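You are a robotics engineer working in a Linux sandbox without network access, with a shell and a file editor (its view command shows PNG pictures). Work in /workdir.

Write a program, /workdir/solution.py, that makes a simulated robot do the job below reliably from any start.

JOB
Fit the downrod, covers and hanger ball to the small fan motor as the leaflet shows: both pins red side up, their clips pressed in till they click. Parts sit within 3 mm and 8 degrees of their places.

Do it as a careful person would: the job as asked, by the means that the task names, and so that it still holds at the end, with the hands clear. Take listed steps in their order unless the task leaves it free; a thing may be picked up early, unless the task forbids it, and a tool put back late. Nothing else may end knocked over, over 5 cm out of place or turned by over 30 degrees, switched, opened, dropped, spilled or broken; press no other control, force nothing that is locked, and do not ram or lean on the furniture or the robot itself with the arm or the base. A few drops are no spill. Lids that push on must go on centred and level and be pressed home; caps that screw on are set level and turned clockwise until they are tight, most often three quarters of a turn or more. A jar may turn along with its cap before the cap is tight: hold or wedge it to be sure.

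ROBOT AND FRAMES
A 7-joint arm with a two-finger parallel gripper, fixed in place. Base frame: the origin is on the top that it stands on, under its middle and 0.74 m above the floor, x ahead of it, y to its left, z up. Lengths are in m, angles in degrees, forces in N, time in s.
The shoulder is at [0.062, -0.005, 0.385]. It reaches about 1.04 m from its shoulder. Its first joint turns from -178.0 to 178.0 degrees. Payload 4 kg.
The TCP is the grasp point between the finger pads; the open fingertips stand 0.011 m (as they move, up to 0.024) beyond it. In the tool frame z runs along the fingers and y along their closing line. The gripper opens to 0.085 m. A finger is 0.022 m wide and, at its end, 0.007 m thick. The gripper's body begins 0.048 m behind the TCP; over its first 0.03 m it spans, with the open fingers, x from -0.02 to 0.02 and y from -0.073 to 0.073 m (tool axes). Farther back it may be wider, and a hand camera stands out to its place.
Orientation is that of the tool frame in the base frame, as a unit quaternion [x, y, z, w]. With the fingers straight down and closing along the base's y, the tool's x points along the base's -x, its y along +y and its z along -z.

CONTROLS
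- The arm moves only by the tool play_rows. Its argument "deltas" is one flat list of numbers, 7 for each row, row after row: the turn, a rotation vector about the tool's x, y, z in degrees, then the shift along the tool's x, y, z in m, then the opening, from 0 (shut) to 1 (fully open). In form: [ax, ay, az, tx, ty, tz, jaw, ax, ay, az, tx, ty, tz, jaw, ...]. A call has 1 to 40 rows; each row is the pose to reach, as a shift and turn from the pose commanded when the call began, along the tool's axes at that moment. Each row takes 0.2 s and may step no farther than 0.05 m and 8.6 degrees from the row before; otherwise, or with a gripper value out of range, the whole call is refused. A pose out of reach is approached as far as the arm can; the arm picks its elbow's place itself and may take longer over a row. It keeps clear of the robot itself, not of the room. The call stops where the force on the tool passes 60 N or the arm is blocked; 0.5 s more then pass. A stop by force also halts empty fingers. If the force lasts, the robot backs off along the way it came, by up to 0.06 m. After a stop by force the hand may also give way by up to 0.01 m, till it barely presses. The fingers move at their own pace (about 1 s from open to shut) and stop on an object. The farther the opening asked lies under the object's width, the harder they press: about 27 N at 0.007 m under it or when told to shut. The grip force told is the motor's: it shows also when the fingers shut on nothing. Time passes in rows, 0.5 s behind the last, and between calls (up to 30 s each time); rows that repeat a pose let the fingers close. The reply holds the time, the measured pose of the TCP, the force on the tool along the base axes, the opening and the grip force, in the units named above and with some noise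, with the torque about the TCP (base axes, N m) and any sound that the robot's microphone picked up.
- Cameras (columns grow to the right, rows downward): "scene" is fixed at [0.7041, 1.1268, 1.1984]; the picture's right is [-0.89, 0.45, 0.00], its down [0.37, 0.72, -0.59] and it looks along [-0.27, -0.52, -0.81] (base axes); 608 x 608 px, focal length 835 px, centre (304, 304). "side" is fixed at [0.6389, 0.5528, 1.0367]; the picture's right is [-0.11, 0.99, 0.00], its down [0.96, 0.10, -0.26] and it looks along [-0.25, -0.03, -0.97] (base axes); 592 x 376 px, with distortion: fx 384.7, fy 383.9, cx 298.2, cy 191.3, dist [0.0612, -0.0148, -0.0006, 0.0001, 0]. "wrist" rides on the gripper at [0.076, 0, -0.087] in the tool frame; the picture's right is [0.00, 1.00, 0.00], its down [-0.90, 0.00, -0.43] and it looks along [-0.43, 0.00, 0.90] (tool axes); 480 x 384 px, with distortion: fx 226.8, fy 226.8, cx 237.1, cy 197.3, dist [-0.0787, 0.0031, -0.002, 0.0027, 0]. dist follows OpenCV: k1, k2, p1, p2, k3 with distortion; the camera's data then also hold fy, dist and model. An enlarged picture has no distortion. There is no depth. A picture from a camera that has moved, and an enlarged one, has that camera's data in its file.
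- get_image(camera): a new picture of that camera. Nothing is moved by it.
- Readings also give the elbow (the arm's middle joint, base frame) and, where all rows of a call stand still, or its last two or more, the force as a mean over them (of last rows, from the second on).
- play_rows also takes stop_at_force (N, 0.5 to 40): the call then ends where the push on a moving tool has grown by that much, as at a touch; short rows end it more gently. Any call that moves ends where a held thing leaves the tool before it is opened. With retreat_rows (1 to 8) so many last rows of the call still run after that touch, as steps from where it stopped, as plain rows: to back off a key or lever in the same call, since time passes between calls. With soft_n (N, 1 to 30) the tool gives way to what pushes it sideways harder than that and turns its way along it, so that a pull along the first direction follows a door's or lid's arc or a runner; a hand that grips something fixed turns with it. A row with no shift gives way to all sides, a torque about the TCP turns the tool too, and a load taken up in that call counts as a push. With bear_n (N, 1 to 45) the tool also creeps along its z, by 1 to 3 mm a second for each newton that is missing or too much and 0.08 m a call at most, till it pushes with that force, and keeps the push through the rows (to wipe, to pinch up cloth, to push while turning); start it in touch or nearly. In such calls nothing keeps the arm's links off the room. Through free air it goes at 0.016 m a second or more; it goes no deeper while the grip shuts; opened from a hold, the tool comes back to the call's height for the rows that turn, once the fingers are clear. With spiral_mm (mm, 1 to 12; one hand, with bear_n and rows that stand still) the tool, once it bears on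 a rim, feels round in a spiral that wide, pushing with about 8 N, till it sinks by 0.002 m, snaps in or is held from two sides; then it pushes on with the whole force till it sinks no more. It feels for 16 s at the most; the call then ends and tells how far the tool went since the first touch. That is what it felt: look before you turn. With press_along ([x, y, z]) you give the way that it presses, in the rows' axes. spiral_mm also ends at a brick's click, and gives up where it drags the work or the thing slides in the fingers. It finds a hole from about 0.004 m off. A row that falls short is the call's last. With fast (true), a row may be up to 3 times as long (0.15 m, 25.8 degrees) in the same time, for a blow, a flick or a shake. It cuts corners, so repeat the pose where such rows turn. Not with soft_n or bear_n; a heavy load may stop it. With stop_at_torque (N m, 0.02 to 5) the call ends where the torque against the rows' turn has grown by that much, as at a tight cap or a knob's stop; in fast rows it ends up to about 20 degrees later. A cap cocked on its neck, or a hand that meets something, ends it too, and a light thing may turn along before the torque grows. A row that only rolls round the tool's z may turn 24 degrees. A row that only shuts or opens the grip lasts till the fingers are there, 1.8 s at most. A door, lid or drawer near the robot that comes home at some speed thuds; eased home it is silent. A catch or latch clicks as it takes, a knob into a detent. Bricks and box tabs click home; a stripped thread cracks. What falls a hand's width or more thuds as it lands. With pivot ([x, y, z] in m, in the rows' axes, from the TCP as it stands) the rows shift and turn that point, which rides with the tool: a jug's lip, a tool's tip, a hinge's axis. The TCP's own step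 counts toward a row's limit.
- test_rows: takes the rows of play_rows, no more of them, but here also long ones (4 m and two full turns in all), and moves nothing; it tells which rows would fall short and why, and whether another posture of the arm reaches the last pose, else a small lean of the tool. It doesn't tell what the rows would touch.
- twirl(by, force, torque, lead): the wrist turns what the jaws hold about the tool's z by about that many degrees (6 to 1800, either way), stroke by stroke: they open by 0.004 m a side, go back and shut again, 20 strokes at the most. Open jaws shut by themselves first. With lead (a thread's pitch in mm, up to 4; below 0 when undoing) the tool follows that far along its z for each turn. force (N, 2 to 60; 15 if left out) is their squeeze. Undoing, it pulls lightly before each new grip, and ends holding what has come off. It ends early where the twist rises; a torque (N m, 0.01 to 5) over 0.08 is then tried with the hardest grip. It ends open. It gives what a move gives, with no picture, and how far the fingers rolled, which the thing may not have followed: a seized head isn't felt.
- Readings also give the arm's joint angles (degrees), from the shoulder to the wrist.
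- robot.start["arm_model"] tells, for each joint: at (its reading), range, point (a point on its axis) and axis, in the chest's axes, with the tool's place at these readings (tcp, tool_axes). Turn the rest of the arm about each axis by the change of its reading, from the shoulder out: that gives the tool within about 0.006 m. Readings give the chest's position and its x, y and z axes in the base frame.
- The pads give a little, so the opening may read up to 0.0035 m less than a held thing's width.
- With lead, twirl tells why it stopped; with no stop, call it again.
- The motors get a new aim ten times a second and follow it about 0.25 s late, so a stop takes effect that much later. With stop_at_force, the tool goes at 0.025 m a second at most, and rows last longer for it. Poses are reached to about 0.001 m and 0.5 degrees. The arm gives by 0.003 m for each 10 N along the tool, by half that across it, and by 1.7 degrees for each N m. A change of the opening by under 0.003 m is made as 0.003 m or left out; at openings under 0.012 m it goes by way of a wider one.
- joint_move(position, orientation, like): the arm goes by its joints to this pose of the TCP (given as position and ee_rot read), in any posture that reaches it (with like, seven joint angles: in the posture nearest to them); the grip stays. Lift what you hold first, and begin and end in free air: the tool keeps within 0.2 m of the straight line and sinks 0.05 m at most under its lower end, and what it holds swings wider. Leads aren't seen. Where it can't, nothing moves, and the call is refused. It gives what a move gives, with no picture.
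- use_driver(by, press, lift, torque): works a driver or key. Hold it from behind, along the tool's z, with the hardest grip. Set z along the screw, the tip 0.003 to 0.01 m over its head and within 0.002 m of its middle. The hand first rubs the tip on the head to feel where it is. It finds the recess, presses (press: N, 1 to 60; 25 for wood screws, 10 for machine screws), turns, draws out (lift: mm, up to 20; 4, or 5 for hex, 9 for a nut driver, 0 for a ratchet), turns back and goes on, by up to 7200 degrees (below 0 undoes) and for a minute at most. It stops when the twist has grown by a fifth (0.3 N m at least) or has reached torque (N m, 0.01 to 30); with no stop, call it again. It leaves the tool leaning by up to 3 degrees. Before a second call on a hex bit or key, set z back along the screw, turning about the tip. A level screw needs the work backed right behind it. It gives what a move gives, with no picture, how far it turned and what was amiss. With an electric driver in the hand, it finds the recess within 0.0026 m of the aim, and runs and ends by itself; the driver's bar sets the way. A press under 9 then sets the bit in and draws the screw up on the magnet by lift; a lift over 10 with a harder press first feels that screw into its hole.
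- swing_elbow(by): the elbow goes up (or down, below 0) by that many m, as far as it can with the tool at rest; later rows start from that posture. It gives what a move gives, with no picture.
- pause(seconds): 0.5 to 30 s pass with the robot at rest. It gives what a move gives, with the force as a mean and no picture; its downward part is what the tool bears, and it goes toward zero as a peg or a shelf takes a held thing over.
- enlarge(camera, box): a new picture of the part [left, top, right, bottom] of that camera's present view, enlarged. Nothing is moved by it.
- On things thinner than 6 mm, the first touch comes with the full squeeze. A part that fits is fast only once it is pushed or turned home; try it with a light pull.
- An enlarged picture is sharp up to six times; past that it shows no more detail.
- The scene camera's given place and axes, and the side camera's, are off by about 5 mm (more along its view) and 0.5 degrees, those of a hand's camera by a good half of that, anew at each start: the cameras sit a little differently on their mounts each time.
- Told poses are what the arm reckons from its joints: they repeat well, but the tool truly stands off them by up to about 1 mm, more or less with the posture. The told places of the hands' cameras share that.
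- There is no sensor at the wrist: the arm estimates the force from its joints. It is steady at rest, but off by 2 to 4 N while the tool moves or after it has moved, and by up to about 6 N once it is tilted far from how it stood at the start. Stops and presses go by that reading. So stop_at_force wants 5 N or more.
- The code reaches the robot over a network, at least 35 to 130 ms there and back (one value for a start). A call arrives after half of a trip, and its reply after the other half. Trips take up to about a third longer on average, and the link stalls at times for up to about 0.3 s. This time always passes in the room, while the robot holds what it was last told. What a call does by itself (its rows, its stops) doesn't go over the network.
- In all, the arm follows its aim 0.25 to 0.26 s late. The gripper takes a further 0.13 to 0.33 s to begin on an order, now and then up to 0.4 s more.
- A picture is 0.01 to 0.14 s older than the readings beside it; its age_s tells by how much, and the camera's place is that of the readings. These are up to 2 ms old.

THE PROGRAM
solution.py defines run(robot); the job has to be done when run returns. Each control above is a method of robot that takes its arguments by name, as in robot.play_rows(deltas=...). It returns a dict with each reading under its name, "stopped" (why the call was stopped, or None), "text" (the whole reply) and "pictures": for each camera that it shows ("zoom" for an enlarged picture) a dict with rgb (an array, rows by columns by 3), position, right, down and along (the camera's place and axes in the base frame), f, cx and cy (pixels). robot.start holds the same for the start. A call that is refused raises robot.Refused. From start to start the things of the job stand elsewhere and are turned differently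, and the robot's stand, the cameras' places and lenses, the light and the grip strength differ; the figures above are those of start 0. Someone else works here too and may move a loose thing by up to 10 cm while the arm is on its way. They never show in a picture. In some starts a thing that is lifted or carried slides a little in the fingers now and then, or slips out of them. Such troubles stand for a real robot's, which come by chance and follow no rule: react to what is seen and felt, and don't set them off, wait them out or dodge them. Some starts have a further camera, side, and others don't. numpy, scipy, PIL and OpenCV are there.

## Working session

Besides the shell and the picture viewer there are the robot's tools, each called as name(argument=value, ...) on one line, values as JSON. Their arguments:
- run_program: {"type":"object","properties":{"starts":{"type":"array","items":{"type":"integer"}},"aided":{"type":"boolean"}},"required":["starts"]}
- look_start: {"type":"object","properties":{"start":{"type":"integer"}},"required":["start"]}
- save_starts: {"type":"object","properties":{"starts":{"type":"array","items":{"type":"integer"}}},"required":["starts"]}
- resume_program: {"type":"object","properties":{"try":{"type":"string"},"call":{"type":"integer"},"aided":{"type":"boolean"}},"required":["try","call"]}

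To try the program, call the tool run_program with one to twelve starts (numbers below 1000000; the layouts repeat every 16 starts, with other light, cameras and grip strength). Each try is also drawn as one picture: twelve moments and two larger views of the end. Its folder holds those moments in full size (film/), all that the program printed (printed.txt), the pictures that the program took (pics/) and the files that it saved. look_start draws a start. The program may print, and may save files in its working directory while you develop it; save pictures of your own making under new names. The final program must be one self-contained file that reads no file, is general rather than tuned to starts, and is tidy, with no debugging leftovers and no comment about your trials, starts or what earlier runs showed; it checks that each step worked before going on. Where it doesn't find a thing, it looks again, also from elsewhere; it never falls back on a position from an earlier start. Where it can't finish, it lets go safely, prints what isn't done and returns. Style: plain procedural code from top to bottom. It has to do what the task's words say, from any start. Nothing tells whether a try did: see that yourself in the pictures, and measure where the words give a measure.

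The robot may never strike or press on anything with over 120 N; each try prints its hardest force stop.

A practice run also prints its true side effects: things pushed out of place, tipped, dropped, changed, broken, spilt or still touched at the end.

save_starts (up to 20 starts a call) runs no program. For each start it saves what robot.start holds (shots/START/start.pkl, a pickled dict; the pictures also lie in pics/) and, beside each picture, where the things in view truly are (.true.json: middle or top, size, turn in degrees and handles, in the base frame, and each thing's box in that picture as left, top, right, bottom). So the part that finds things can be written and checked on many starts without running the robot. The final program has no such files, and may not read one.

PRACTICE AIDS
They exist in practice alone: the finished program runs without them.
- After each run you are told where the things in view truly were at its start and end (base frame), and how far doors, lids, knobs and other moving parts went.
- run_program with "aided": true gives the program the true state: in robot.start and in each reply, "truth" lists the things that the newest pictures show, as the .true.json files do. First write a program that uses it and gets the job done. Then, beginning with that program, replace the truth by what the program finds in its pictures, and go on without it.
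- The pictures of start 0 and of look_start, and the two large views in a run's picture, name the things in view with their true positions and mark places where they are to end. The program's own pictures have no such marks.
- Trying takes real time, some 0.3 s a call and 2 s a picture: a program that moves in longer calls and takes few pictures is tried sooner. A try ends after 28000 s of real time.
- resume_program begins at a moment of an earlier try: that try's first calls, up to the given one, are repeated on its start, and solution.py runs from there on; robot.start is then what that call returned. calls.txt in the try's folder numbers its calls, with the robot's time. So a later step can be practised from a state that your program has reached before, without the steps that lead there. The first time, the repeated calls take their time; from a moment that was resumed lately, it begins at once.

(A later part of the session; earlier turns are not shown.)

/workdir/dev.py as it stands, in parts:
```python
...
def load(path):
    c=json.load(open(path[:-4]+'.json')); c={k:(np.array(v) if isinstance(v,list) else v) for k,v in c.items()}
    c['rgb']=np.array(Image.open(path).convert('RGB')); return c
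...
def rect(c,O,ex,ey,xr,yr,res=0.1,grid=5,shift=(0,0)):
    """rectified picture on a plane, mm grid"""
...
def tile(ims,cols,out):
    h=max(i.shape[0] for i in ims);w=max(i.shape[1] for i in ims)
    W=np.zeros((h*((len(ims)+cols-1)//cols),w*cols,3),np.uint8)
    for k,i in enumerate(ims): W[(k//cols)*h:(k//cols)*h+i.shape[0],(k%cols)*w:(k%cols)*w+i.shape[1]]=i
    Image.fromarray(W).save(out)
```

View /workdir/v/a.png

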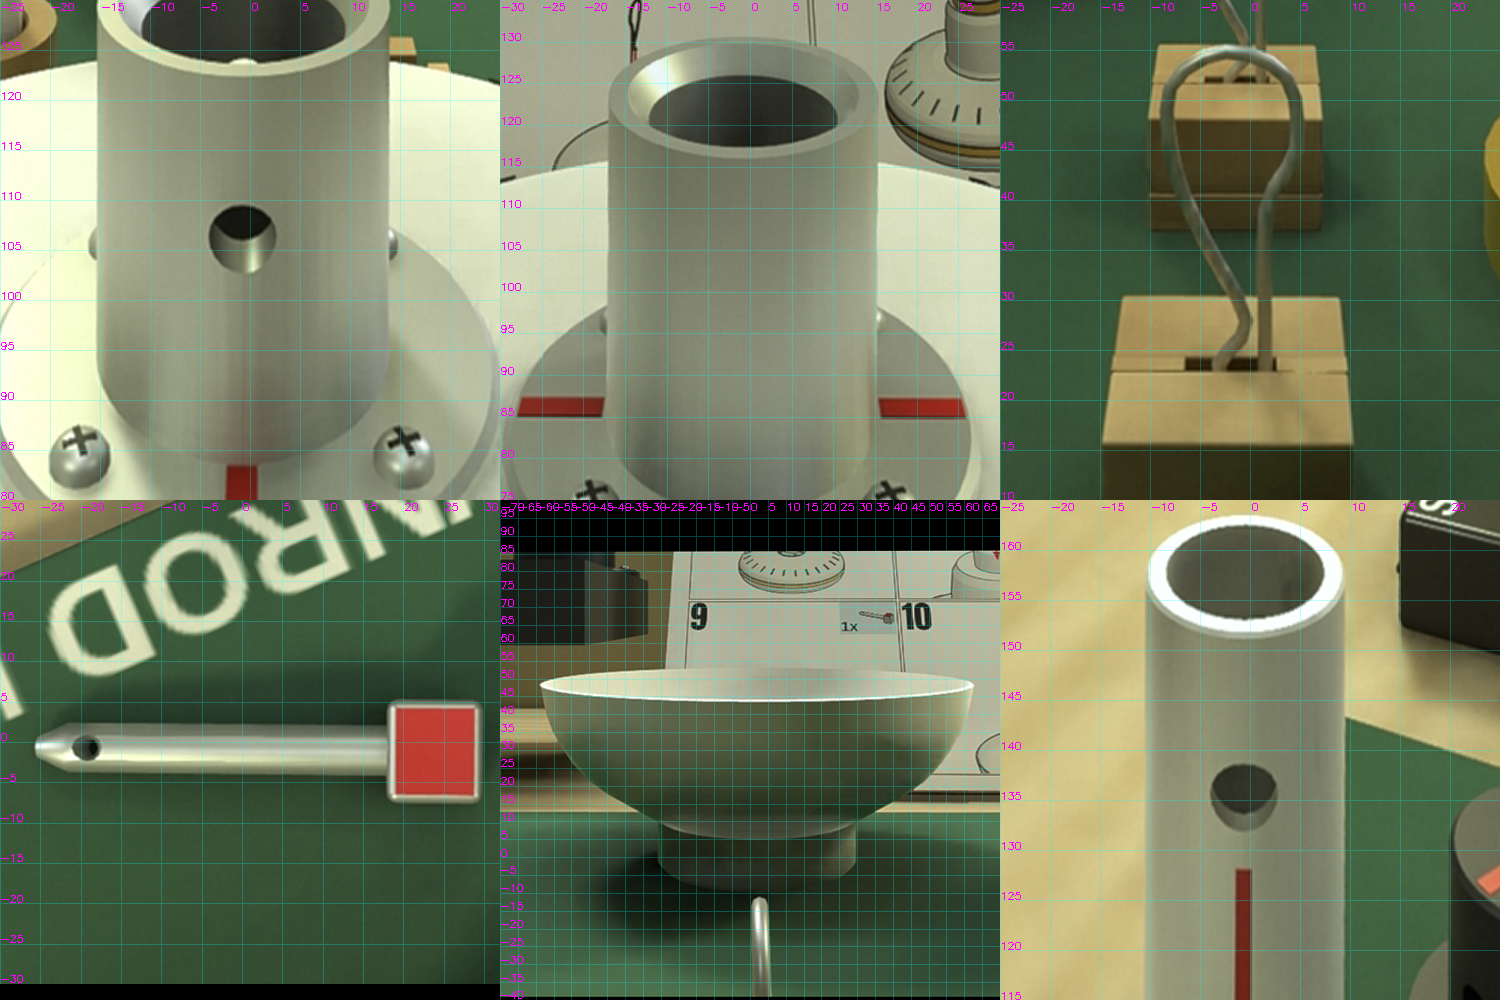

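```bash
cd /workdir; python3 - <<'E'
import pickle,glob,numpy as np
from dev import *
from scipy.spatial.transform import Rotation as Rot
Z=[0,0,1]
def side(c,O,xr,yr,res,g=5):
    a=np.array(O)-c['position']; e=np.array([a[1],-a[0],0]);e/=np.linalg.norm(e)
    return rect(c,O,e,Z,xr,yr,res,g)
q='runs/006_start0/pics/';w='runs/002_start11/pics/';r='runs/004_start1/pics/'
R=Rot.from_quat([0.77,-0.134,0.11,-0.613]).as_matrix(); p=[0.3934,0.2773,0.2228]
R0=R@Rot.from_euler('z',-90,degrees=True).as_matrix()
ims=[rect(load(q+'063_zoom.png'),p,R[:,0],-R[:,2],(-110,130),(-50,190),.48,20),
 rect(load(q+'060_zoom.png'),p,R0[:,1],-R0[:,2],(-120,120),(-50,190),.48,20),
 rect(load(q+'062_zoom.png'),p,R[:,0],-R[:,2],(-45,25),(-55,15),.14,5),
 rect(load('shots/14/pics/000_scene.png'),[.44,-.282,0],[1,0,0],[0,1,0],(-700,550),(-500,750),2.5,100),
 side(load(r+'007_zoom.png'),[.715,-.177,.009],(-45,45),(-20,70),.18),
 side(load('shots/3/pics/000_scene.png'),[.785,.234,.009],(-75,75),(-40,110),.3,10),
]
tile(ims,3,'v/a.png')
E
```

```text
(no output)
```

View /workdir/v/a.png

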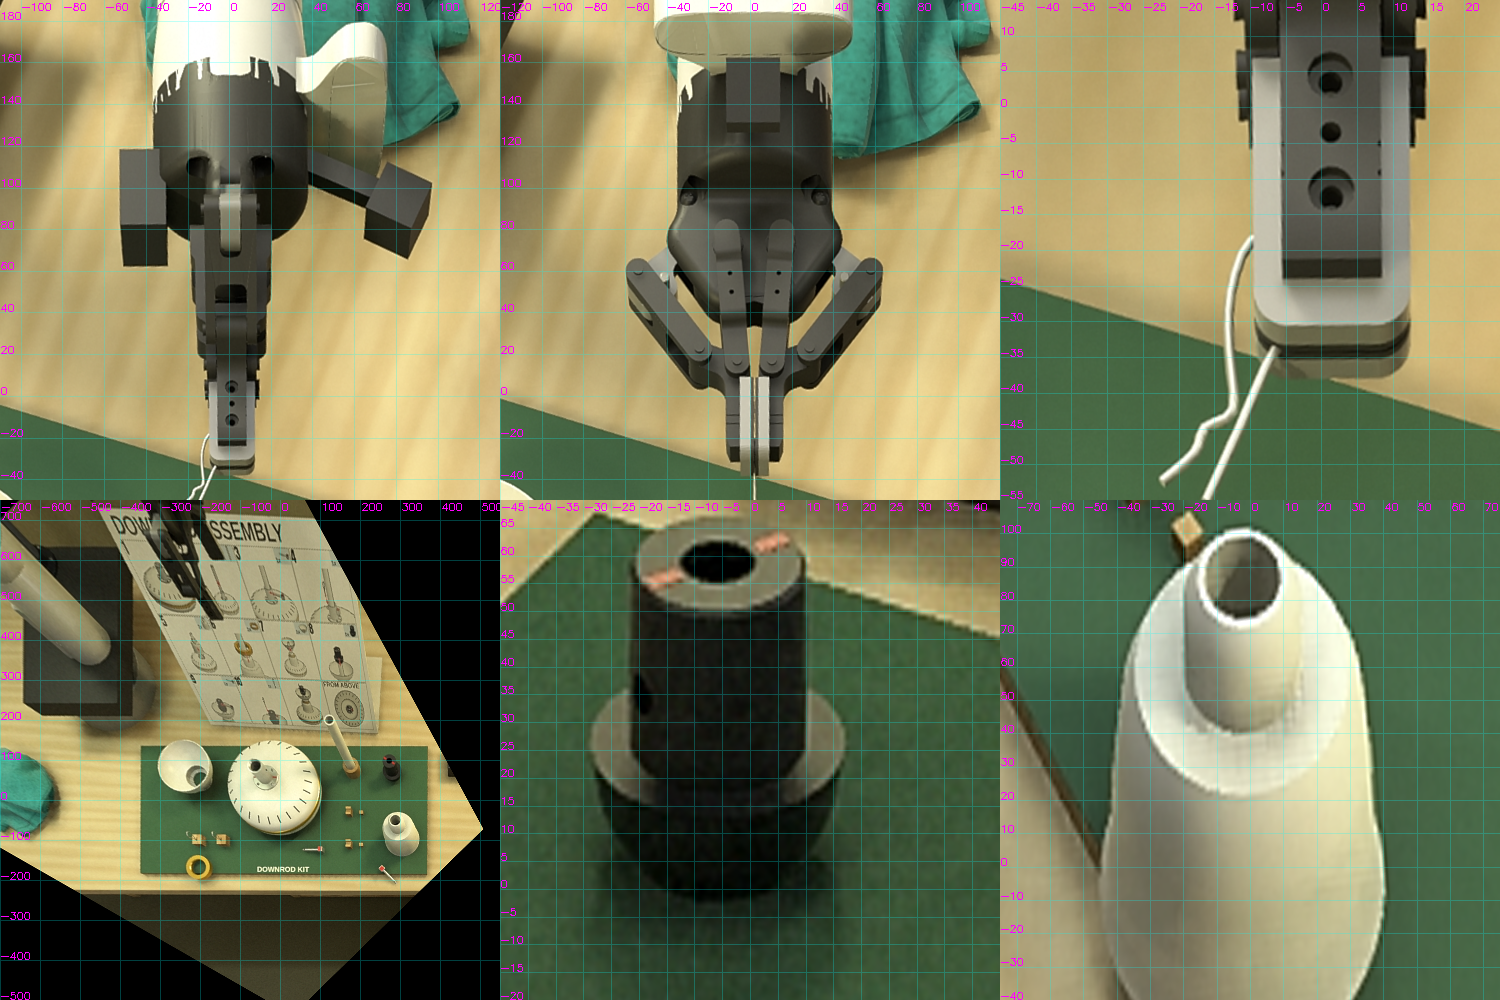

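```bash
mkdir -p /workdir/src /workdir/t; cd /workdir; cat > src/a_head.py <<'E'
"""Fits the downrod, pins, clips, covers and hanger ball to the fan motor.

Lengths are in mm, angles in degrees, poses are 4 x 4 matrices in the base frame.
The kit frame has its origin on the table under the motor's axis, x along the
coupling's cross hole towards the downrod's holder and y towards the leaflet.
Parts are measured by fitting their outlines to the edges in enlarged pictures.
"""
import cv2
import numpy as np
from scipy.spatial.transform import Rotation

X, Y, Z = np.eye(3)
BOARD_TOP = 9.0
FULL_OPENING = 85.0

rig = {}      # the robot, its last reading, the pose last commanded, the cameras' corrections
things = {}   # what has been found, by name


class Trouble(Exception):
    """A step did not work."""


# ---------------------------------------------------------------- poses

def unit(v):
    return v / np.maximum(np.linalg.norm(v, axis=-1, keepdims=True), 1e-9)


def shift(x, y=None, z=None):
    T = np.eye(4)
    T[:3, 3] = x if y is None else (x, y, z)
    return T


def turn(axis, degrees=1.0):
    T = np.eye(4)
    T[:3, :3] = cv2.Rodrigues(np.radians(degrees) * np.asarray(axis, float))[0]
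    return T


def inverse(T):
    return np.linalg.inv(T)


def carry(T, points):
    return np.asarray(points, float) @ T[:3, :3].T + T[:3, 3]


def turn_vector(T):
    return Rotation.from_matrix(T[:3, :3]).as_rotvec(degrees=True)


def turned_about(T, point, rotation):
    return shift(point) @ rotation @ shift(-np.asarray(point)) @ T


def angle_between(a, b):
    return float(np.degrees(np.arccos(np.clip(unit(a) @ unit(b), -1, 1))))


def aligning(a, b):
    """The least turn that brings direction a onto b."""
    return turn(unit(np.cross(a, b)), angle_between(a, b))


def heading(v):
    return float(np.degrees(np.arctan2(v[1], v[0])))


def wrapped(degrees, period=360.0):
    return (degrees + period / 2) % period - period / 2


def apart(A, B):
    """Distance and angle between two poses."""
    D = inverse(A) @ B
    return float(np.linalg.norm(D[:3, 3])), float(np.linalg.norm(turn_vector(D)))


def hand_turn(azimuth, lean=0.0):
    """Fingers down with the camera towards the azimuth; the hand leans that way too, or away if lean < 0."""
    return turn(Z, azimuth) @ turn(Y, lean) @ turn(X, 180)


E
cat > src/c_vision.py <<'E'
# ---------------------------------------------------------------- fitting outlines to pictures

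def estimate(T, spread, shape=None, held=False):
    """A pose that fitting may improve. spread: its doubt along and about its own axes. Held: in the tool frame."""
    return dict(T=T.copy(), prior=T.copy(), spread=np.array(spread, float), shape=shape, held=held)


def camera_pose(picture):
    T = shift(1000 * np.asarray(picture["position"]))
    axes = np.column_stack([picture["right"], picture["down"], picture["along"]])
    T[:3, :3] = Rotation.from_matrix(axes).as_matrix()
    return T


def make_view(picture, camera):
    """An undistorted picture with all that is needed to project into it."""
    f, cx, cy = picture["f"], picture["cx"] - 0.5, picture["cy"] - 0.5
    rgb = np.ascontiguousarray(picture["rgb"], np.uint8)
    if picture.get("dist") is not None:
        lens = np.array([[f, 0, cx], [0, picture.get("fy", f), cy], [0, 0, 1]])
        rgb = cv2.undistort(rgb, lens, np.asarray(picture["dist"], float), None,
                            np.array([[f, 0, cx], [0, f, cy], [0, 0, 1]]))
    soft = cv2.GaussianBlur(np.sqrt(rgb.astype(np.float32) + 8), (0, 0), 0.8)
    gx, gy = (cv2.Scharr(soft, -1, i, 1 - i) / 32 for i in (1, 0))
    told = camera_pose(picture)
    return dict(camera=camera, rgb=rgb, gx=gx, gy=gy, f=f, centre=np.array([cx, cy]), told=told,
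                grain=max(0.03, 2.5 * float(np.percentile(np.linalg.norm(gx, axis=2), 40))),
                lens=rig["lens"][camera], drift=estimate(np.eye(4), [0.3] * 3 + [0.04] * 3),
                tool=told @ inverse(rig["mount"]) if camera == "wrist" else rig["tool"].copy(), width=rig["width"])


def eye_pose(view):
    return view["told"] @ view["lens"]["T"] @ view["drift"]["T"]


def project(view, points):
    local = carry(inverse(eye_pose(view)), points)
    return view["f"] * local[..., :2] / np.maximum(local[..., 2:], 1.0) + view["centre"]


def on_plane(view, pixels, height):
    """Where the rays through these pixels meet a level plane."""
    eye = eye_pose(view)
    flat = (np.asarray(pixels, float) - view["centre"]) / view["f"]
    rays = flat @ eye[:3, :2].T + eye[:3, 2]
    return eye[:3, 3] + rays * (height - eye[2, 3]) / np.minimum(rays[..., 2:], -1e-3)


def in_picture(view, pixels, border=2):
    rows, columns = view["rgb"].shape[:2]
    return np.all((pixels >= border) & (pixels <= np.array([columns, rows]) - 1 - border), axis=-1)


def sample(image, pixels):
    """Bilinear samples at a two-dimensional array of pixels."""
    return cv2.remap(image, pixels.astype(np.float32), None, cv2.INTER_LINEAR)


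def placed(body, view):
    return view["tool"] @ body["T"] if body["held"] else body["T"]


def hidden(points, eye, shape, T):
    """Which points a shape standing at T hides from the eye."""
    back = inverse(T)
    points = carry(back, points)
    rays = unit(carry(back, eye) - points)
    middle, radius = shape["bound"]
    nearest = np.sum((middle - points) * rays, axis=1)
    half = np.sqrt(np.maximum(radius ** 2 + nearest ** 2 - np.sum((middle - points) ** 2, axis=1), 0))
    first, last = np.maximum(nearest - half, 0.5), nearest + half
    meets = np.flatnonzero((half > 0) & (last > first))
    steps = first[meets, None] + (last - first)[meets, None] * np.linspace(0, 1, 70) ** 1.3
    covered = np.zeros(len(points), bool)
    covered[meets] = shape["solid"](points[meets, None] + steps[..., None] * rays[meets, None]).any(axis=1)
    return covered


def outline(view, body, others=()):
    """Points and tangents, in the body's frame, of the edges that the view should show."""
    T, eye = placed(body, view), eye_pose(view)[:3, 3]
    points, tangents = edges_from(body["shape"], carry(inverse(T), eye))
    seen = np.flatnonzero(in_picture(view, project(view, carry(T, points))))
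    blockers = [(b["shape"], placed(b, view)) for b in (body, *others)]
    for shape, pose in blockers + [(hand_shape(view["width"]), view["tool"])]:
        seen = seen[~hidden(carry(T, points[seen]), eye, shape, pose)]
    return points[seen], tangents[seen]


def pixels_and_normals(view, body, points, tangents):
    T = placed(body, view)
    pixels = project(view, carry(T, points))
    along = unit(project(view, carry(T, points + 0.1 * tangents)) - pixels)
    return pixels, along[:, ::-1] * [1, -1]


def edge_strength(view, pixels, normals, offsets):
    """Contrast across the outline, at these offsets along each normal, in units of the picture's grain."""
    total = 0
    for aside in (-1.2, 0, 1.2):
        spots = (pixels + aside * normals[:, ::-1] * [-1, 1])[:, None] + offsets[:, None] * normals[:, None]
        total = total + sample(view["gx"], spots) * normals[:, :1, None] + sample(view["gy"], spots) * normals[:, 1:, None]
    return np.linalg.norm(total, axis=2) / (3 * view["grain"])


def nearest_edges(view, pixels, normals, reach):
    """For each outline point the offset of the likeliest edge within reach, and how clear it is (0 to 1)."""
    offsets = np.arange(-np.ceil(reach) - 1, np.ceil(reach) + 2)
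    strength = edge_strength(view, pixels, normals, offsets)
    before, here, after = strength[:, :-2], strength[:, 1:-1], strength[:, 2:]
    clear = np.where((here >= before) & (here > after), here ** 2 / (here ** 2 + 2.5), 0)
    best = np.argmax(clear * here ** 0.3 * np.exp(-(offsets[1:-1] / reach) ** 2), axis=1)
    a, b, c, clear = (v[np.arange(len(best)), best] for v in (before, here, after, clear))
    return offsets[1:-1][best] + np.clip((c - a) / np.maximum(4 * b - 2 * a - 2 * c, 1e-6), -0.5, 0.5), clear


def support(view, body, others=(), reach=1.6):
    """The share of the body's outline that lies on edges of the picture."""
    points, tangents = outline(view, body, others)
    if len(points) < 12:
        return 0.0
    offsets, clear = nearest_edges(view, *pixels_and_normals(view, body, points, tangents), reach)
    return float(np.mean(clear * (np.abs(offsets) <= reach)))


def best_shift(view, body, reach, others=()):
    """The shift in the picture, up to reach pixels, that lays the outline best on the edges."""
    points, tangents = outline(view, body, others)
    if len(points) < 12:
        return np.zeros(2)
    pixels, normals = pixels_and_normals(view, body, points, tangents)
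    reach = int(np.ceil(reach))
    bins = np.round(np.arctan2(normals[:, 1], normals[:, 0]) / np.pi * 12).astype(int) % 12
    xx, xy, yy = (np.sum(view[a] * view[b], axis=2) for a, b in (("gx", "gx"), ("gx", "gy"), ("gy", "gy")))
    score = np.zeros((2 * reach + 1,) * 2, np.float32)
    for k in np.unique(bins):
        c, s = float(np.cos(k * np.pi / 12)), float(np.sin(k * np.pi / 12))
        response = ((c * c * xx + 2 * c * s * xy + s * s * yy) / (xx + yy + 4 * view["grain"] ** 2)) ** 2
        response = np.pad(cv2.GaussianBlur(response, (0, 0), 1.2), reach)
        for u, v in np.round(pixels[bins == k]).astype(int):
            score += response[v:v + 2 * reach + 1, u:u + 2 * reach + 1]
    steps = np.arange(-reach, reach + 1) / reach
    row, column = np.unravel_index(np.argmax(score * (1 - 0.1 * (steps ** 2 + steps[:, None] ** 2))), score.shape)
    return np.array([column - reach, row - reach], float)


def solve(matches, unknowns, tolerance):
    """Moves the unknown poses so that the matched outline points fall on their edges."""
    where = {id(u): slice(6 * i, 6 * i + 6) for i, u in enumerate(unknowns)}
    for _ in range(3):
        errors = [inverse(u["prior"]) @ u["T"] for u in unknowns]
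        trust = np.concatenate([u["spread"] for u in unknowns]) ** -2.0
        H = np.diag(trust)
        g = trust * np.concatenate([np.r_[E[:3, 3], turn_vector(E)] for E in errors])
        for view, body, points, normals, targets, clear in matches:
            T = inverse(eye_pose(view)) @ placed(body, view)
            local = carry(T, points)
            flat = local[:, :2] / local[:, 2:]
            miss = np.sum((view["f"] * flat + view["centre"] - targets) * normals, axis=1)
            pull = view["f"] / local[:, 2:] * np.c_[normals, -np.sum(flat * normals, axis=1)]
            J = np.zeros((len(points), len(g)))
            for u, way, at in ((body, pull @ T[:3, :3], points), (view["lens"], -pull, local), (view["drift"], -pull, local)):
                if id(u) in where:
                    J[:, where[id(u)]] = np.c_[way, np.radians(np.cross(at, way))]
            weight = clear / (1 + (miss / tolerance) ** 2) ** 2
            H += J.T @ (J * weight[:, None])
            g += J.T @ (miss * weight)
        step = -np.linalg.solve(H, g)
        for u in unknowns:
            u["T"] = u["T"] @ shift(step[where[id(u)]][:3]) @ turn(step[where[id(u)]][3:])


def fit(pairs, unknowns, search=0.0, others=(), reaches=(9, 6, 4, 2.5, 2)):
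    """Fits the unknowns to pairs of a view and a body, after a coarse search over so many mm.

    Returns each pair's support."""
    def match(view, body, jump=None, reach=None):
        points, tangents = outline(view, body, [o for o in others if o is not body])
        if len(points) < 4:
            return []
        pixels, normals = pixels_and_normals(view, body, points, tangents)
        if jump is not None:
            return [(view, body, points, normals, pixels + jump, np.full(len(points), 0.02))]
        offsets, clear = nearest_edges(view, pixels, normals, reach)
        return [(view, body, points, normals, pixels + offsets[:, None] * normals, clear)]

    if search:
        matches = []
        for view, body in pairs:
            scale = view["f"] / np.linalg.norm(placed(body, view)[:3, 3] - eye_pose(view)[:3, 3])
            matches += match(view, body, jump=best_shift(view, body, search * scale, others))
        solve(matches, unknowns, 1e3)
    for reach in reaches:
        solve([m for view, body in pairs for m in match(view, body, reach=reach)], unknowns, 0.7 * reach)
    return [support(view, body, others) for view, body in pairs]


E
cat > src/d_arm.py <<'E'
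# ---------------------------------------------------------------- the arm's postures and clearance

def chain(joints):
    """The tool's pose, and each joint's point and axis, at these joint angles."""
    arm, T = rig["arm"], np.eye(4)
    points, axes = [], []
    for point, axis, change in zip(arm["points"], arm["axes"], joints - arm["at"]):
        points.append(carry(T, point))
        axes.append(T[:3, :3] @ axis)
        step = turn(axis, change)
        step[:3, 3] = point - step[:3, :3] @ point
        T = T @ step
    return T @ arm["tool"], np.array(points), np.array(axes)


def beyond_range(joints, margin):
    low, high = rig["arm"]["range"].T
    return joints - np.clip(joints, low + margin, high - margin)


def settle(goal, joints, limits=1.0):
    """Joint angles near the given ones that reach the goal, elbow up and off the joints' ends; None if there are none."""
    for _ in range(40):
        T, points, axes = chain(joints)
        miss = np.r_[T[:3, 3] - goal[:3, 3], 5 * turn_vector(T @ inverse(goal))]
        over = beyond_range(joints, np.array([25, 15, 25, 6, 25, 10, 25]))
        J = np.vstack([np.radians(np.cross(axes, T[:3, 3] - points)).T, 5 * axes.T,
                       0.02 * np.eye(7)[2], 0.1 * limits * np.diag(over != 0), 0.03 * np.eye(7)])
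        step = np.linalg.lstsq(J, -np.r_[miss, 0.02 * joints[2], 0.1 * limits * over, np.zeros(7)], rcond=None)[0]
        joints = joints + step * min(1.0, 20 / (np.abs(step).max() + 1e-9))
        if np.abs(step).max() < 0.3:
            break
    return joints if np.linalg.norm(miss) < 4 and not (limits and beyond_range(joints, 2.5).any()) else None


def stretch(T):
    """How far the wrist is from the shoulder with the tool at T."""
    return float(np.linalg.norm(carry(T, rig["arm"]["wrist"]) - rig["arm"]["points"][1]))


def in_reach(T, spare=6.0):
    return 0.37 * rig["arm"]["span"] < stretch(T) < rig["arm"]["span"] - spare


def postures(goal, near):
    """The postures that reach the goal, the easiest first."""
    if not in_reach(goal, 2.0):
        return []
    outward = heading(carry(goal, rig["arm"]["wrist"]) - rig["arm"]["points"][0])
    plain = settle(goal, np.array([outward, 40, 0, 80, 5, 50, wrapped(heading(goal[:3, 0]) - outward)]), limits=0)
    if plain is None:
        return []
    found = []
    for seed in (wrapped(plain), wrapped(plain * [1, 1, 1, 1, 1, -1, 1] + [0, 0, 0, 0, 180, 0, 180])):
        others = [seed - 360 * np.sign(seed[k]) * np.eye(7)[k] for k in (4, 6) if abs(seed[k]) > 150]
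        found += [q for q in (settle(goal, s) for s in [seed] + others) if q is not None and arm_clearance(q) > 0]
    return sorted(found, key=lambda q: 2 * abs(q[2]) + 0.4 * abs(q[4]) + 0.6 * np.abs(q - near).max())


def kit():
    return things["motor"]["T"]


def room_clearance(points):
    """How far points of the kit frame are from the leaflet's stand and from the wall behind it."""
    x, y, z = points.T
    leaflet = np.max([np.abs(x) - 265, z - 270, 0.87 * (140 - y) + 0.5 * z], axis=0)
    return np.minimum(leaflet, 470 - y)


def clearance(points, without=(), floor=True):
    """The least distance from these points to what stands on the table."""
    gaps = [points[:, 2].min() - BOARD_TOP] if floor else []
    if "motor" not in things:
        return float(points[:, 2].min() - 240)
    gaps.append(room_clearance(carry(inverse(kit()), points)).min())
    for name, thing in things.items():
        if name not in without and not thing["held"]:
            gaps.append(thing["shape"]["distance"](carry(inverse(thing["T"]), points)).min())
    return float(min(gaps))


def arm_clearance(joints):
    points = chain(joints)[1]
    links = np.vstack([np.linspace(points[a], points[b], 6) for a, b in ((1, 3), (3, 5), (5, 6))])
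    return clearance(links) - 50


def hand_points(width):
    """Points all over the hand and what it holds, in the tool frame."""
    load = [carry(t["T"], t["shape"]["skin"]) for t in things.values() if t["held"]]
    return np.vstack([hand_shape(width)["skin"]] + load)


# ---------------------------------------------------------------- moving

def take_reading(reply):
    T = shift(1000 * np.asarray(reply["position"]))
    T[:3, :3] = Rotation.from_quat(reply["ee_rot"]).as_matrix()
    rig.update(tool=T, width=1000 * reply["width"], joints=np.array(reply["joint angles"], float),
               force=np.array(reply["force"], float), reply=reply)
    return reply


def set_up(robot):
    start, model = robot.start, robot.start["arm_model"]
    things.clear()
    rig.clear()
    take_reading(start)
    chest = shift(1000 * np.asarray(start["chest position"]))
    chest[:3, :3] = np.transpose(start["chest axes"])
    tool = shift(1000 * np.asarray(model["tcp"]))
    tool[:3, :3] = Rotation.from_matrix(np.transpose(model["tool_axes"])).as_matrix()
    tool = chest @ tool
    points = carry(chest, 1000 * np.asarray(model["point"]))
    rig["arm"] = dict(points=points, axes=unit(np.asarray(model["axis"]) @ chest[:3, :3].T), tool=tool,
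                      at=np.array(model["at"]), range=np.array(model["range"]), wrist=carry(inverse(tool), points[5]),
                      span=np.linalg.norm(points[3] - points[1]) + np.linalg.norm(points[5] - points[3]))
    rig.update(robot=robot, aim=tool.copy(), opening=FULL_OPENING, clicks=0,
               mount=inverse(tool) @ camera_pose(start["pictures"]["wrist"]),
               lens=dict(wrist=estimate(np.eye(4), [3, 3, 4, 0.3, 0.3, 0.3]),
                         scene=estimate(np.eye(4), [5, 5, 10, 0.5, 0.5, 0.5])))


def rows_through(goals, pace, dwell):
    """Rows that lead from the commanded pose straight through the goals, at pace mm a row."""
    rows, last = [], rig["aim"]
    for goal in goals:
        D = inverse(last) @ goal
        count = int(max(np.linalg.norm(D[:3, 3]) / pace, np.linalg.norm(turn_vector(D)) / min(7.0, 2 * pace))) + 1
        for k in range(1, count + 1):
            row = inverse(rig["aim"]) @ last @ shift(D[:3, 3] * k / count) @ turn(turn_vector(D), k / count)
            rows.append([*turn_vector(row), *row[:3, 3] / 1000, min(1.0, rig["opening"] / FULL_OPENING)])
        last = goal
    return [float(v) for row in rows + rows[-1:] * dwell for v in row]


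def glide(*goals, pace=25.0, dwell=0, **how):
    """Moves in straight lines through the goals. Returns why the move stopped early, or None."""
    while len(deltas := rows_through(goals, pace, dwell)) > 7 * 40 and pace < 38:
        pace *= 1.25
    reply = take_reading(rig["robot"].play_rows(deltas=deltas, **how))
    rig["clicks"] += "click" in reply["text"]
    distance, angle = apart(rig["tool"], goals[-1])
    lost = reply["stopped"] or "bear_n" in how or "soft_n" in how or distance > 10 or angle > 4
    rig["aim"] = (rig["tool"] if lost else goals[-1]).copy()
    return reply["stopped"]


def set_jaws(opening):
    rig["opening"] = float(np.clip(opening, 0, FULL_OPENING))
    glide(rig["aim"])


def raised(T, height):
    """T lifted by so much, and drawn in or pushed out as far as the arm's reach asks."""
    T = shift(0, 0, height) @ T
    outward = unit((carry(T, rig["arm"]["wrist"]) - rig["arm"]["points"][1]) * [1, 1, 0])
    for _ in range(20 if height else 0):
        if not in_reach(T):
            T = shift(outward * (5 if stretch(T) < 0.6 * rig["arm"]["span"] else -5)) @ T
    return T


def swing_is_clear(first, last, points, room):
    """Whether turning all joints evenly from one posture to the other keeps clear and near the straight line."""
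    path = np.linspace(first, last, int(np.abs(last - first).max() / 3) + 4)
    poses = [chain(q)[0] for q in path]
    track = np.array([T[:3, 3] for T in poses])
    line = np.linspace(track[0], track[-1], 20)
    if np.linalg.norm(track[:, None] - line, axis=2).min(axis=1).max() > 170:
        return False
    if track[:, 2].min() < min(track[0, 2], track[-1, 2]) - 40:
        return False
    return all(clearance(carry(T, points)) > room and arm_clearance(q) > 0 for T, q in zip(poses, path))


def routes(goal):
    """Ways to the goal: a pose to rise to, then the poses and postures to swing through."""
    here, joints, points = rig["aim"], rig["joints"], hand_points(rig["width"])
    ends = postures(goal, joints)
    for hops in (1, 2, 3):
        for end in ends:
            for level in (0, 100, 160, 220, 280, 340, 400):
                first, last = (raised(T, max(0.0, level - T[2, 3])) for T in (here, goal))
                a, b = joints if level <= here[2, 3] else settle_near(first, joints), settle(last, end)
                if a is None or b is None:
                    continue
                stops = list(np.linspace(a, b, hops + 1))
                if all(swing_is_clear(p, q, points, 18) for p, q in zip(stops, stops[1:])):
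                    yield first, [(chain(q)[0], q) for q in stops[1:-1]] + [(last, b)]
                    break


def settle_near(goal, joints):
    """The posture in which a short straight move from these joint angles ends."""
    for _ in range(12):
        T, points, axes = chain(joints)
        miss = np.r_[T[:3, 3] - goal[:3, 3], 5 * turn_vector(T @ inverse(goal))]
        J = np.vstack([np.radians(np.cross(axes, T[:3, 3] - points)).T, 5 * axes.T, 0.3 * np.eye(7)])
        step = np.linalg.lstsq(J, -np.r_[miss, np.zeros(7)], rcond=None)[0]
        joints = joints + step * min(1.0, 12 / (np.abs(step).max() + 1e-9))
    return joints if np.linalg.norm(miss) < 5 else None


def swing(T, joints):
    take_reading(rig["robot"].joint_move(position=(T[:3, 3] / 1000).tolist(), like=joints.tolist(),
                                         orientation=Rotation.from_matrix(T[:3, :3]).as_quat().tolist()))
    rig["aim"] = T.copy() if apart(rig["tool"], T)[0] < 5 else rig["tool"].copy()


def travel(goal):
    """Goes to the goal over everything that stands on the table."""
    for first, hops in routes(goal):
        if apart(first, rig["aim"])[0] > 1:
            glide(shift(0, 0, 0.4 * (first[2, 3] - rig["aim"][2, 3])) @ rig["aim"], first)
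        try:
            for T, joints in hops:
                swing(T, joints)
        except rig["robot"].Refused:
            if apart(first, rig["aim"])[0] > 20:
                return travel(goal)
            continue
        if apart(goal, rig["aim"])[0] > 1:
            glide(raised(goal, 0.4 * (rig["aim"][2, 3] - goal[2, 3])), goal)
        if apart(goal, rig["tool"])[0] < 6:
            return None
        break
    raise Trouble("the arm found no clear way")


# ---------------------------------------------------------------- taking pictures

def snapshot(camera):
    return make_view(rig["robot"].get_image(camera=camera)["pictures"][camera], camera)


def close_up(camera, point, size):
    """An enlarged picture that takes in about size mm around a point."""
    whole = rig["robot"].start["pictures"][camera]
    told = rig["tool"] @ rig["mount"] if camera == "wrist" else camera_pose(whole)
    local = carry(inverse(told @ rig["lens"][camera]["T"]), point)
    flat = np.clip(local[:2] / max(local[2], 1.0), -1.3, 1.3)
    bend = whole["dist"][0] if whole.get("dist") is not None else 0.0
    frame = np.array(whole["rgb"].shape[1::-1], float)
    half = frame / 2 * np.clip(size * whole["f"] / max(local[2], 1.0) / frame[1], 1 / 6, 0.8)
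    middle = np.clip(whole["f"] * flat * (1 + bend * flat @ flat) + [whole["cx"], whole["cy"]], half, frame - half)
    box = [int(v) for v in np.round(np.r_[middle - half, middle + half])]
    view = make_view(rig["robot"].enlarge(camera=camera, box=box)["pictures"]["zoom"], camera)
    if camera == "wrist":
        rig["tool"] = view["tool"].copy()
    return view


def looking_at(point, azimuth, lean, distance):
    """The tool's pose that puts the point in the middle of the wrist picture."""
    return shift(point) @ hand_turn(azimuth, lean) @ shift(-carry(rig["mount"], [0, 0, distance]))


def can_stand(T, room, width=None, without=()):
    points = carry(T, hand_points(rig["width"] if width is None else width))
    return in_reach(T) and clearance(points, without) > room and bool(postures(T, rig["joints"]))


def look_from(point, azimuth, lean, distance):
    """Brings the wrist camera to look at the point, as nearly from the given side as the arm and the room allow."""
    options = [(abs(a) / 3 + abs(b) + c / 3, a, b, c) for a in range(-180, 180, 15)
               for b in range(-50, 41, 10) for c in (0, 30, 70, 120, 180) if abs(lean + b) <= 56]
    for _, a, b, c in sorted(options):
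        T = looking_at(point, azimuth + a, lean + b, distance + c)
        if can_stand(T, 22):
            return travel(T)
    raise Trouble("the camera can't be brought there")


E
cat > src/b_shapes.py <<'E'
# ---------------------------------------------------------------- shapes

def stroke(corners, pitch=1.0):
    """Points with tangents (rows of six) along a line through the corners."""
    corners, rows = np.asarray(corners, float), []
    for a, b in zip(corners, corners[1:]):
        count = max(1, round(np.linalg.norm(b - a) / pitch))
        rows += [np.r_[a + (b - a) * (k + 0.5) / count, unit(b - a)] for k in range(count)]
    return np.array(rows)


def circle(radius, z, count=48):
    a = np.linspace(0, 2 * np.pi, count, endpoint=False)
    return np.c_[radius * np.cos(a), radius * np.sin(a), np.full(count, z), -np.sin(a), np.cos(a), np.zeros(count)]


def rectangle(x0, x1, y0, y1, z, pitch=1.0):
    return stroke([(x0, y0, z), (x1, y0, z), (x1, y1, z), (x0, y1, z), (x0, y0, z)], pitch)


def moved(T, rows):
    return np.c_[carry(T, rows[:, :3]), rows[:, 3:] @ T[:3, :3].T]


def both_sides(rows):
    return np.vstack([rows, moved(turn(Z, 180), rows)])


def cross_hole(wall, radius, z):
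    """The rims of a hole along x through a tube about z."""
    a = np.linspace(0, 2 * np.pi, 25)
    y = radius * np.cos(a)
    return both_sides(stroke(np.c_[np.sqrt(wall ** 2 - y ** 2), y, z + radius * np.sin(a)], 9))


def box_distance(points, middle, half):
    over = np.abs(points - middle) - half
    return np.linalg.norm(np.maximum(over, 0), axis=-1) + np.minimum(over.max(axis=-1), 0)


def turned_shape(profile, rims, flanks, marks=(), pitch=2.0):
    """A part that is round about z.

    profile: its section as (radius, z) corners, anticlockwise; rims: the corners that show as circles;
    flanks: the sides, by their first corner, that show as silhouettes; marks: further edges."""
    profile = np.asarray(profile, float)
    radius, low, high = profile[:, 0].max(), profile[:, 1].min(), profile[:, 1].max()
    section = np.zeros((int(5 * (high - low)) + 21, int(5 * radius) + 11), np.uint8)
    cv2.fillPoly(section, [np.round(5 * (profile - [0, low - 2])).astype(np.int32)], 1)
    field = (cv2.distanceTransform(1 - section, cv2.DIST_L2, 5) - cv2.distanceTransform(section, cv2.DIST_L2, 5)) / 5

    def distance(points):
        r, z = np.hypot(points[..., 0], points[..., 1]), points[..., 2]
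        r_in, z_in = np.minimum(r, radius + 1.8), np.clip(z, low - 1.8, high + 1.8)
        return field[(5 * (z_in - low + 2) + 0.5).astype(int), (5 * r_in + 0.5).astype(int)] + np.hypot(r - r_in, z - z_in)

    flat = np.c_[profile, np.zeros(len(profile))]
    return dict(lines=np.vstack([circle(*profile[k], int(36 + profile[k, 0])) for k in rims] + list(marks)),
                flanks=np.vstack([stroke(flat[k:k + 2], pitch) for k in flanks]), axis=np.eye(4),
                distance=distance, solid=lambda points: distance(points) < -0.45,
                skin=np.vstack([circle(r, z, 12)[:, :3] for r, z in np.r_[profile, stroke(flat, 15)[:, :2]]]),
                bound=(np.array([0, 0, (low + high) / 2]), np.hypot(radius, (high - low) / 2)))


def block_shape(blocks, lines=np.zeros((0, 6)), pitch=7.0):
    """A part made of blocks, each (x0, x1, y0, y1, z0, z1), with the edges that show."""
    spans = np.sort(np.asarray(blocks, float).reshape(-1, 3, 2), axis=2)
    skin = []
    for span in spans:
        grid = np.stack(np.meshgrid(*[np.linspace(a, b, int((b - a) / pitch) + 2) for a, b in span]), -1).reshape(-1, 3)
        skin.append(grid[np.any((grid == span[:, 0]) | (grid == span[:, 1]), axis=1)])
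    low, high = spans[:, :, 0].min(axis=0), spans[:, :, 1].max(axis=0)

    def solid(points):
        inside, (x, y, z) = np.zeros(points.shape[:-1], bool), np.moveaxis(points, -1, 0)
        for (x0, x1), (y0, y1), (z0, z1) in spans + [0.45, -0.45]:
            inside |= (x > x0) & (x < x1) & (y > y0) & (y < y1) & (z > z0) & (z < z1)
        return inside

    return dict(lines=lines, solid=solid, skin=np.vstack(skin), bound=((low + high) / 2, np.linalg.norm(high - low) / 2),
                distance=lambda points: np.min([box_distance(points, s.mean(axis=1), np.ptp(s, axis=1) / 2) for s in spans], axis=0))


def edges_from(shape, eye):
    """Points and tangents of a shape's edges and of its silhouette as seen from the eye."""
    rows = [shape["lines"]]
    if "flanks" in shape:
        e = carry(inverse(shape["axis"]), eye)
        r, z, _, dr, dz, _ = shape["flanks"].T
        cosine = (r + dr / dz * (e[2] - z)) / max(np.hypot(e[0], e[1]), 1e-6)
        r, z, dr, dz, cosine = (v[np.abs(cosine) < 0.97] for v in (r, z, dr, dz, cosine))
        for side in (-1, 1):
            a = np.arctan2(e[1], e[0]) + side * np.arccos(cosine)
            points = np.c_[r * np.cos(a), r * np.sin(a), z]
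            normals = np.c_[dz * np.cos(a), dz * np.sin(a), -dr]
            rows.append(moved(shape["axis"], np.c_[points, unit(np.cross(normals, e - points))]))
    if "wire" in shape:
        points, tangents = shape["wire"][:, :3], shape["wire"][:, 3:]
        across = np.cross(tangents, unit(eye - points))
        broadside = np.linalg.norm(across, axis=1) > 0.35
        rows += [np.c_[points + side * WIRE / 2 * unit(across), tangents][broadside] for side in (-1, 1)]
    rows = np.vstack(rows)
    return rows[:, :3], rows[:, 3:]


def fingertip(width):
    """How far the fingertips stand beyond the TCP at this opening."""
    return float(np.sqrt(57.15 ** 2 - (width / 2 - 5.2) ** 2) - 32.4)


def hand_shape(width):
    width = round(2 * width) / 2
    if ("hand", width) not in rig:
        half, tip = width / 2, fingertip(width)
        blocks = [(-20, 20, -42, 42, -85, -48), (-39, 39, -39, 39, -190, -82), (-60, -37, -15, 15, -120, -79),
                  (62, 98, -14, 14, -116, -80), (39, 62, -8, 8, -128, -100), (39, 77, -46, 46, -180, -135)]
        for s in (-1, 1):
            blocks += [(-11, 11, s * half, s * (half + 6.6), tip - 37.5, tip),
                       (-7, 7, s * (half + 6), s * (half + 13.5), tip - 38, tip - 5.5),
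                       (-14, 14, s * (half + 1), s * (half + 31), tip - 56, tip - 38)]
            for k in (0.2, 0.5, 0.8):
                inner, outer, z = np.array([half + 2, half + 38, tip - 50]) * (1 - k) + k * np.array([7, 74, -66])
                blocks.append((-19.5, 19.5, s * inner, s * outer, z - 9, z + 5))
        rig["hand", width] = block_shape(blocks, pitch=9.0)
    return rig["hand", width]


def pads_shape(width, rubber=1.3, thick=6.4, side=11.0, length=37.5, end=0.9):
    """The edges of the finger pads that the wrist camera sees."""
    half, tip, lines = width / 2, fingertip(width), []
    for s in (-1, 1):
        inner, outer = s * (half + rubber), s * (half + thick)
        lines += [stroke([(side, y, tip - length + 1), (side, y, tip - 4)]) for y in (inner, outer)]
        lines += [stroke([(x, inner, z), (x, outer, z)], 0.3)[2:-2] for x, z in ((side, tip - length), (side - end, tip - end))]
        lines.append(stroke([(-side, s * half, tip - length + 1), (-side, s * half, tip - 4)]))
    return dict(hand_shape(width), lines=np.vstack(lines))


E
cat > src/b_shapes2.py <<'E'
WIRE = 1.4


def motor_shape(top=123.0, flange=85.0, wall=15.6, mouth=13.2, bore=11.0, sink=3.0, hole=107.0, disc=27.0, m0=16.0, m1=26.0, mw=1.5, hr=3.4):
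    return turned_shape(
        [(0, 9), (90, 9), (105, 35), (105, 50), (98, 66), (80, 77), (50, 82), (disc, flange - 2), (disc, flange), (wall, flange),
         (wall, top), (mouth, top), (bore, top - sink), (bore, 91), (0, 91)],
        rims=(8, 10, 11, 12), flanks=(9,),
        marks=[both_sides(rectangle(m0, m1, -mw, mw, flange + 0.2, 0.5)), cross_hole(wall, hr, hole)], pitch=1.2)


E
cat > build.sh <<'E'
#!/bin/bash
# build.sh [test.py]: concatenates src into solution.py (with dev tracing and a test's run() if given); always refreshes core.py
cd /workdir; cat src/*.py > core.py
if [ -n "$1" ]; then cat core.py t/trace.py $1 > solution.py; else cp core.py solution.py; fi
python3 -m py_compile solution.py
E
chmod +x build.sh
cat > t/trace.py <<'E'


# ======== development tracing
import pickle, time, traceback
np.set_printoptions(precision=1, suppress=True, linewidth=200)
_log = [None]; _n = [0]; _t0 = time.time()
def log(*a):
    if _log[0] is None: _log[0] = open('log.txt', 'a', buffering=1)
    print(*a, file=_log[0])
def pose_text(T):
    return '%s %s' % (np.round(T[:3, 3], 1), np.round(Rotation.from_matrix(T[:3, :3]).as_euler('ZYX', degrees=True), 1))
def in_kit(T):
    return inverse(kit()) @ T if 'motor' in things else T
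class Traced:
    def __init__(s, robot): s.r = robot; s.start = robot.start; s.Refused = robot.Refused; s.n = 0
    def __getattr__(s, name):
        def call(**k):
            extra = {a: b for a, b in k.items() if a not in ('deltas', 'position', 'orientation', 'like')}
            try: r = getattr(s.r, name)(**k)
            except s.Refused as e:
                log('  REFUSED', name, e, np.round(k.get('like', 0))); raise
            s.n += 1
            if 'position' in r:
                T = shift(1000 * np.array(r['position'])); T[:3, :3] = Rotation.from_quat(r['ee_rot']).as_matrix()
                known = ('stopped', 'text', 't', 'position', 'ee_rot', 'force', 'wrist_torque', 'width', 'grasp_force', 'joint angles', 'elbow', "joints allow a turn about the tool's z of", 'chest position', 'chest axes', 'truth', 'pictures')
                log(' #%d' % s.n, name[:5], extra or '', 't', r['t'], pose_text(in_kit(T)), 'F', in_kit(np.eye(4))[:3, :3] @ r['force'], 'w', round(r['width'] * 1000, 1), r['stopped'] or '', {a: b for a, b in r.items() if a not in known} or '', np.round(r['joint angles']).astype(int) if name == 'joint_move' else '')
            else: log(' #%d' % s.n, name, k.get('camera', r['text']))
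            if 'truth' in r: rig['truth'] = r['truth']
            return r
        return call
_make_view = make_view
def make_view(picture, camera):
    v = _make_view(picture, camera); _n[0] += 1; v['id'] = _n[0]
    with open('view%03d.pkl' % _n[0], 'wb') as f:
        pickle.dump(dict(picture={k: (cv2.imencode('.png', x)[1] if k == 'rgb' else x) for k, x in picture.items()}, camera=camera, tool=rig['tool'], width=rig['width'], mount=rig['mount'], call=getattr(rig['robot'], 'n', 0),
                         lens={k: l['T'] for k, l in rig['lens'].items()}, things={k: (t['T'], t['held']) for k, t in things.items()}, truth=rig.get('truth')), f)
    log('   view', _n[0], camera)
    return v
E
cat > t/collect.py <<'E'
def run(robot):
    set_up(Traced(robot))
    tr = robot.start['truth']; tr = tr['things'] if isinstance(tr, dict) else tr
    rod = [t for t in tr if 'downrod' in t['name'] and 'short' in t['name']][0]
    K = shift(rod['centre'][0] * 1000, rod['centre'][1] * 1000, 0) @ turn(Z, rod['yaw'] - 25) @ shift(-175, -65, 0)
    things['motor'] = estimate(K, [1] * 6, motor_shape())
    P = {}
    for i, t in enumerate(tr):
        if any(k in t['name'] for k in ('motor', 'board', 'leaflet')): continue
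        a, b, c = np.array(t['size']) * 500
        things[t['name'] + str(i)] = estimate(shift(np.array(t['centre']) * 1000) @ turn(Z, t['yaw']), [1] * 6, block_shape([(-a, a, -b, b, -c, c)]))
        P[t['name'].split()[-1]] = (np.array(t['centre']) * 1000, t['yaw'])
    out = lambda p: heading(p - rig['arm']['points'][0])
    c = carry(K, [0, 0, 100])
    look_from(c, out(c), -10, 350); snapshot('wrist')
    for az in (-90, 0, 90):
        T = shift(c + [0, 0, 85]) @ hand_turn(out(c) + az, 0)
        travel(T) if az == -90 else glide(T)
        close_up('wrist', c, 70)
    for w in (85, 60, 40, 20, 8):
        set_jaws(w); close_up('wrist', carry(rig['tool'], [6, 0, 0]), max(45, w + 25))
    close_up('scene', c, 100); close_up('scene', c, 260)
    look_from(c, heading(K[:3, 0]), 30, 170); close_up('wrist', c, 70)
    for name, size, d in (('cover', 115, 220), ('ball', 70, 170), ('canopy', 130, 230), ('ring', 70, 170), ('pin', 60, 170), ('downrod', 170, 250)):
        p = P[name][0]
        close_up('scene', p, size)
        for az, lean in ((0, -20), (100, 50), (-100, 20)):
            try: look_from(p, out(p) + az, lean, d)
            except Trouble as e: log(name, e); continue
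            log(name); close_up('wrist', p, size)
    print(time.time() - _t0)
E
./build.sh t/collect.py
```

```text
(no output)
```

run_program(starts=[0,2], aided=true)

```text
start 0: the program ran to its end; ended at 195 s after 96 calls; force stops 0; side effects: none; picture: runs/007_start0/film.png
truly, at the start (base frame, m): short downrod middle [0.217, 0.665, 0.085], turned 115.0 degrees; cross pin middle [0.151, 0.723, 0.012], turned -53.0 degrees; coupling cover middle [0.302, 0.675, 0.053], turned 2.0 degrees; trim ring middle [0.382, 0.227, 0.014], turned -148.0 degrees; white canopy middle [0.219, 0.284, 0.035], turned -157.0 degrees; hanger ball middle [0.227, 0.765, 0.035], turned 60.0 degrees; cross pin middle [0.487, 0.557, 0.01], turned 171.0 degrees; small fan motor middle [0.282, 0.49, 0.066], turned 90.0 degrees; green kit board middle [0.312, 0.49, 0.017], turned 90.0 degrees
truly, at the end (base frame, m): short downrod middle [0.217, 0.665, 0.085], turned 115.0 degrees; cross pin middle [0.151, 0.723, 0.012], turned -53.0 degrees; coupling cover middle [0.302, 0.675, 0.053], turned 2.0 degrees; trim ring middle [0.382, 0.227, 0.014], turned -148.0 degrees; white canopy middle [0.219, 0.284, 0.035], turned -157.0 degrees; hanger ball middle [0.227, 0.765, 0.035], turned 60.0 degrees; cross pin middle [0.487, 0.557, 0.01], turned 171.0 degrees; small fan motor middle [0.282, 0.49, 0.066], turned 90.0 degrees; green kit board middle [0.312, 0.49, 0.017], turned 90.0 degrees; downrod leaflet middle [0.002, 0.454, 0.133], turned 88.0 degrees
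144.75691771507263

start 2: the program ran to its end; ended at 186 s after 91 calls; force stops 0; side effects: none; picture: runs/007_start2/film.png
truly, at the start (base frame, m): short downrod middle [0.385, -0.183, 0.085], turned -155.0 degrees; cross pin middle [0.222, -0.157, 0.014], turned -80.0 degrees; coupling cover middle [0.367, 0.004, 0.053], turned -107.0 degrees; trim ring middle [0.884, 0.056, 0.014], turned 13.0 degrees; white canopy middle [0.782, -0.199, 0.035], turned -85.0 degrees; hanger ball middle [0.285, -0.173, 0.035], turned 150.0 degrees; cross pin middle [0.629, 0.037, 0.014], turned -99.0 degrees; spring clip middle [0.764, -0.006, 0.034], turned -180.0 degrees; spring clip middle [0.704, -0.006, 0.034], turned -180.0 degrees; downrod leaflet middle [0.59, -0.391, 0.133], turned 178.0 degrees; small fan motor middle [0.56, -0.118, 0.066], turned 180.0 degrees; green kit board middle [0.56, -0.088, 0.017], turned 180.0 degrees
truly, at the end (base frame, m): short downrod middle [0.385, -0.183, 0.085], turned -155.0 degrees; cross pin middle [0.222, -0.157, 0.014], turned -80.0 degrees; coupling cover middle [0.367, 0.004, 0.053], turned -107.0 degrees; trim ring middle [0.884, 0.056, 0.014], turned 13.0 degrees; white canopy middle [0.782, -0.199, 0.035], turned -85.0 degrees; hanger ball middle [0.285, -0.173, 0.035], turned 150.0 degrees; cross pin middle [0.629, 0.037, 0.014], turned -99.0 degrees; spring clip middle [0.764, -0.006, 0.034], turned -180.0 degrees; spring clip middle [0.704, -0.006, 0.034], turned -180.0 degrees; small fan motor middle [0.56, -0.118, 0.066], turned 180.0 degrees; downrod leaflet middle [0.59, -0.391, 0.133], turned 178.0 degrees; green kit board middle [0.56, -0.088, 0.017], turned 180.0 degrees
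145.37055206298828
```

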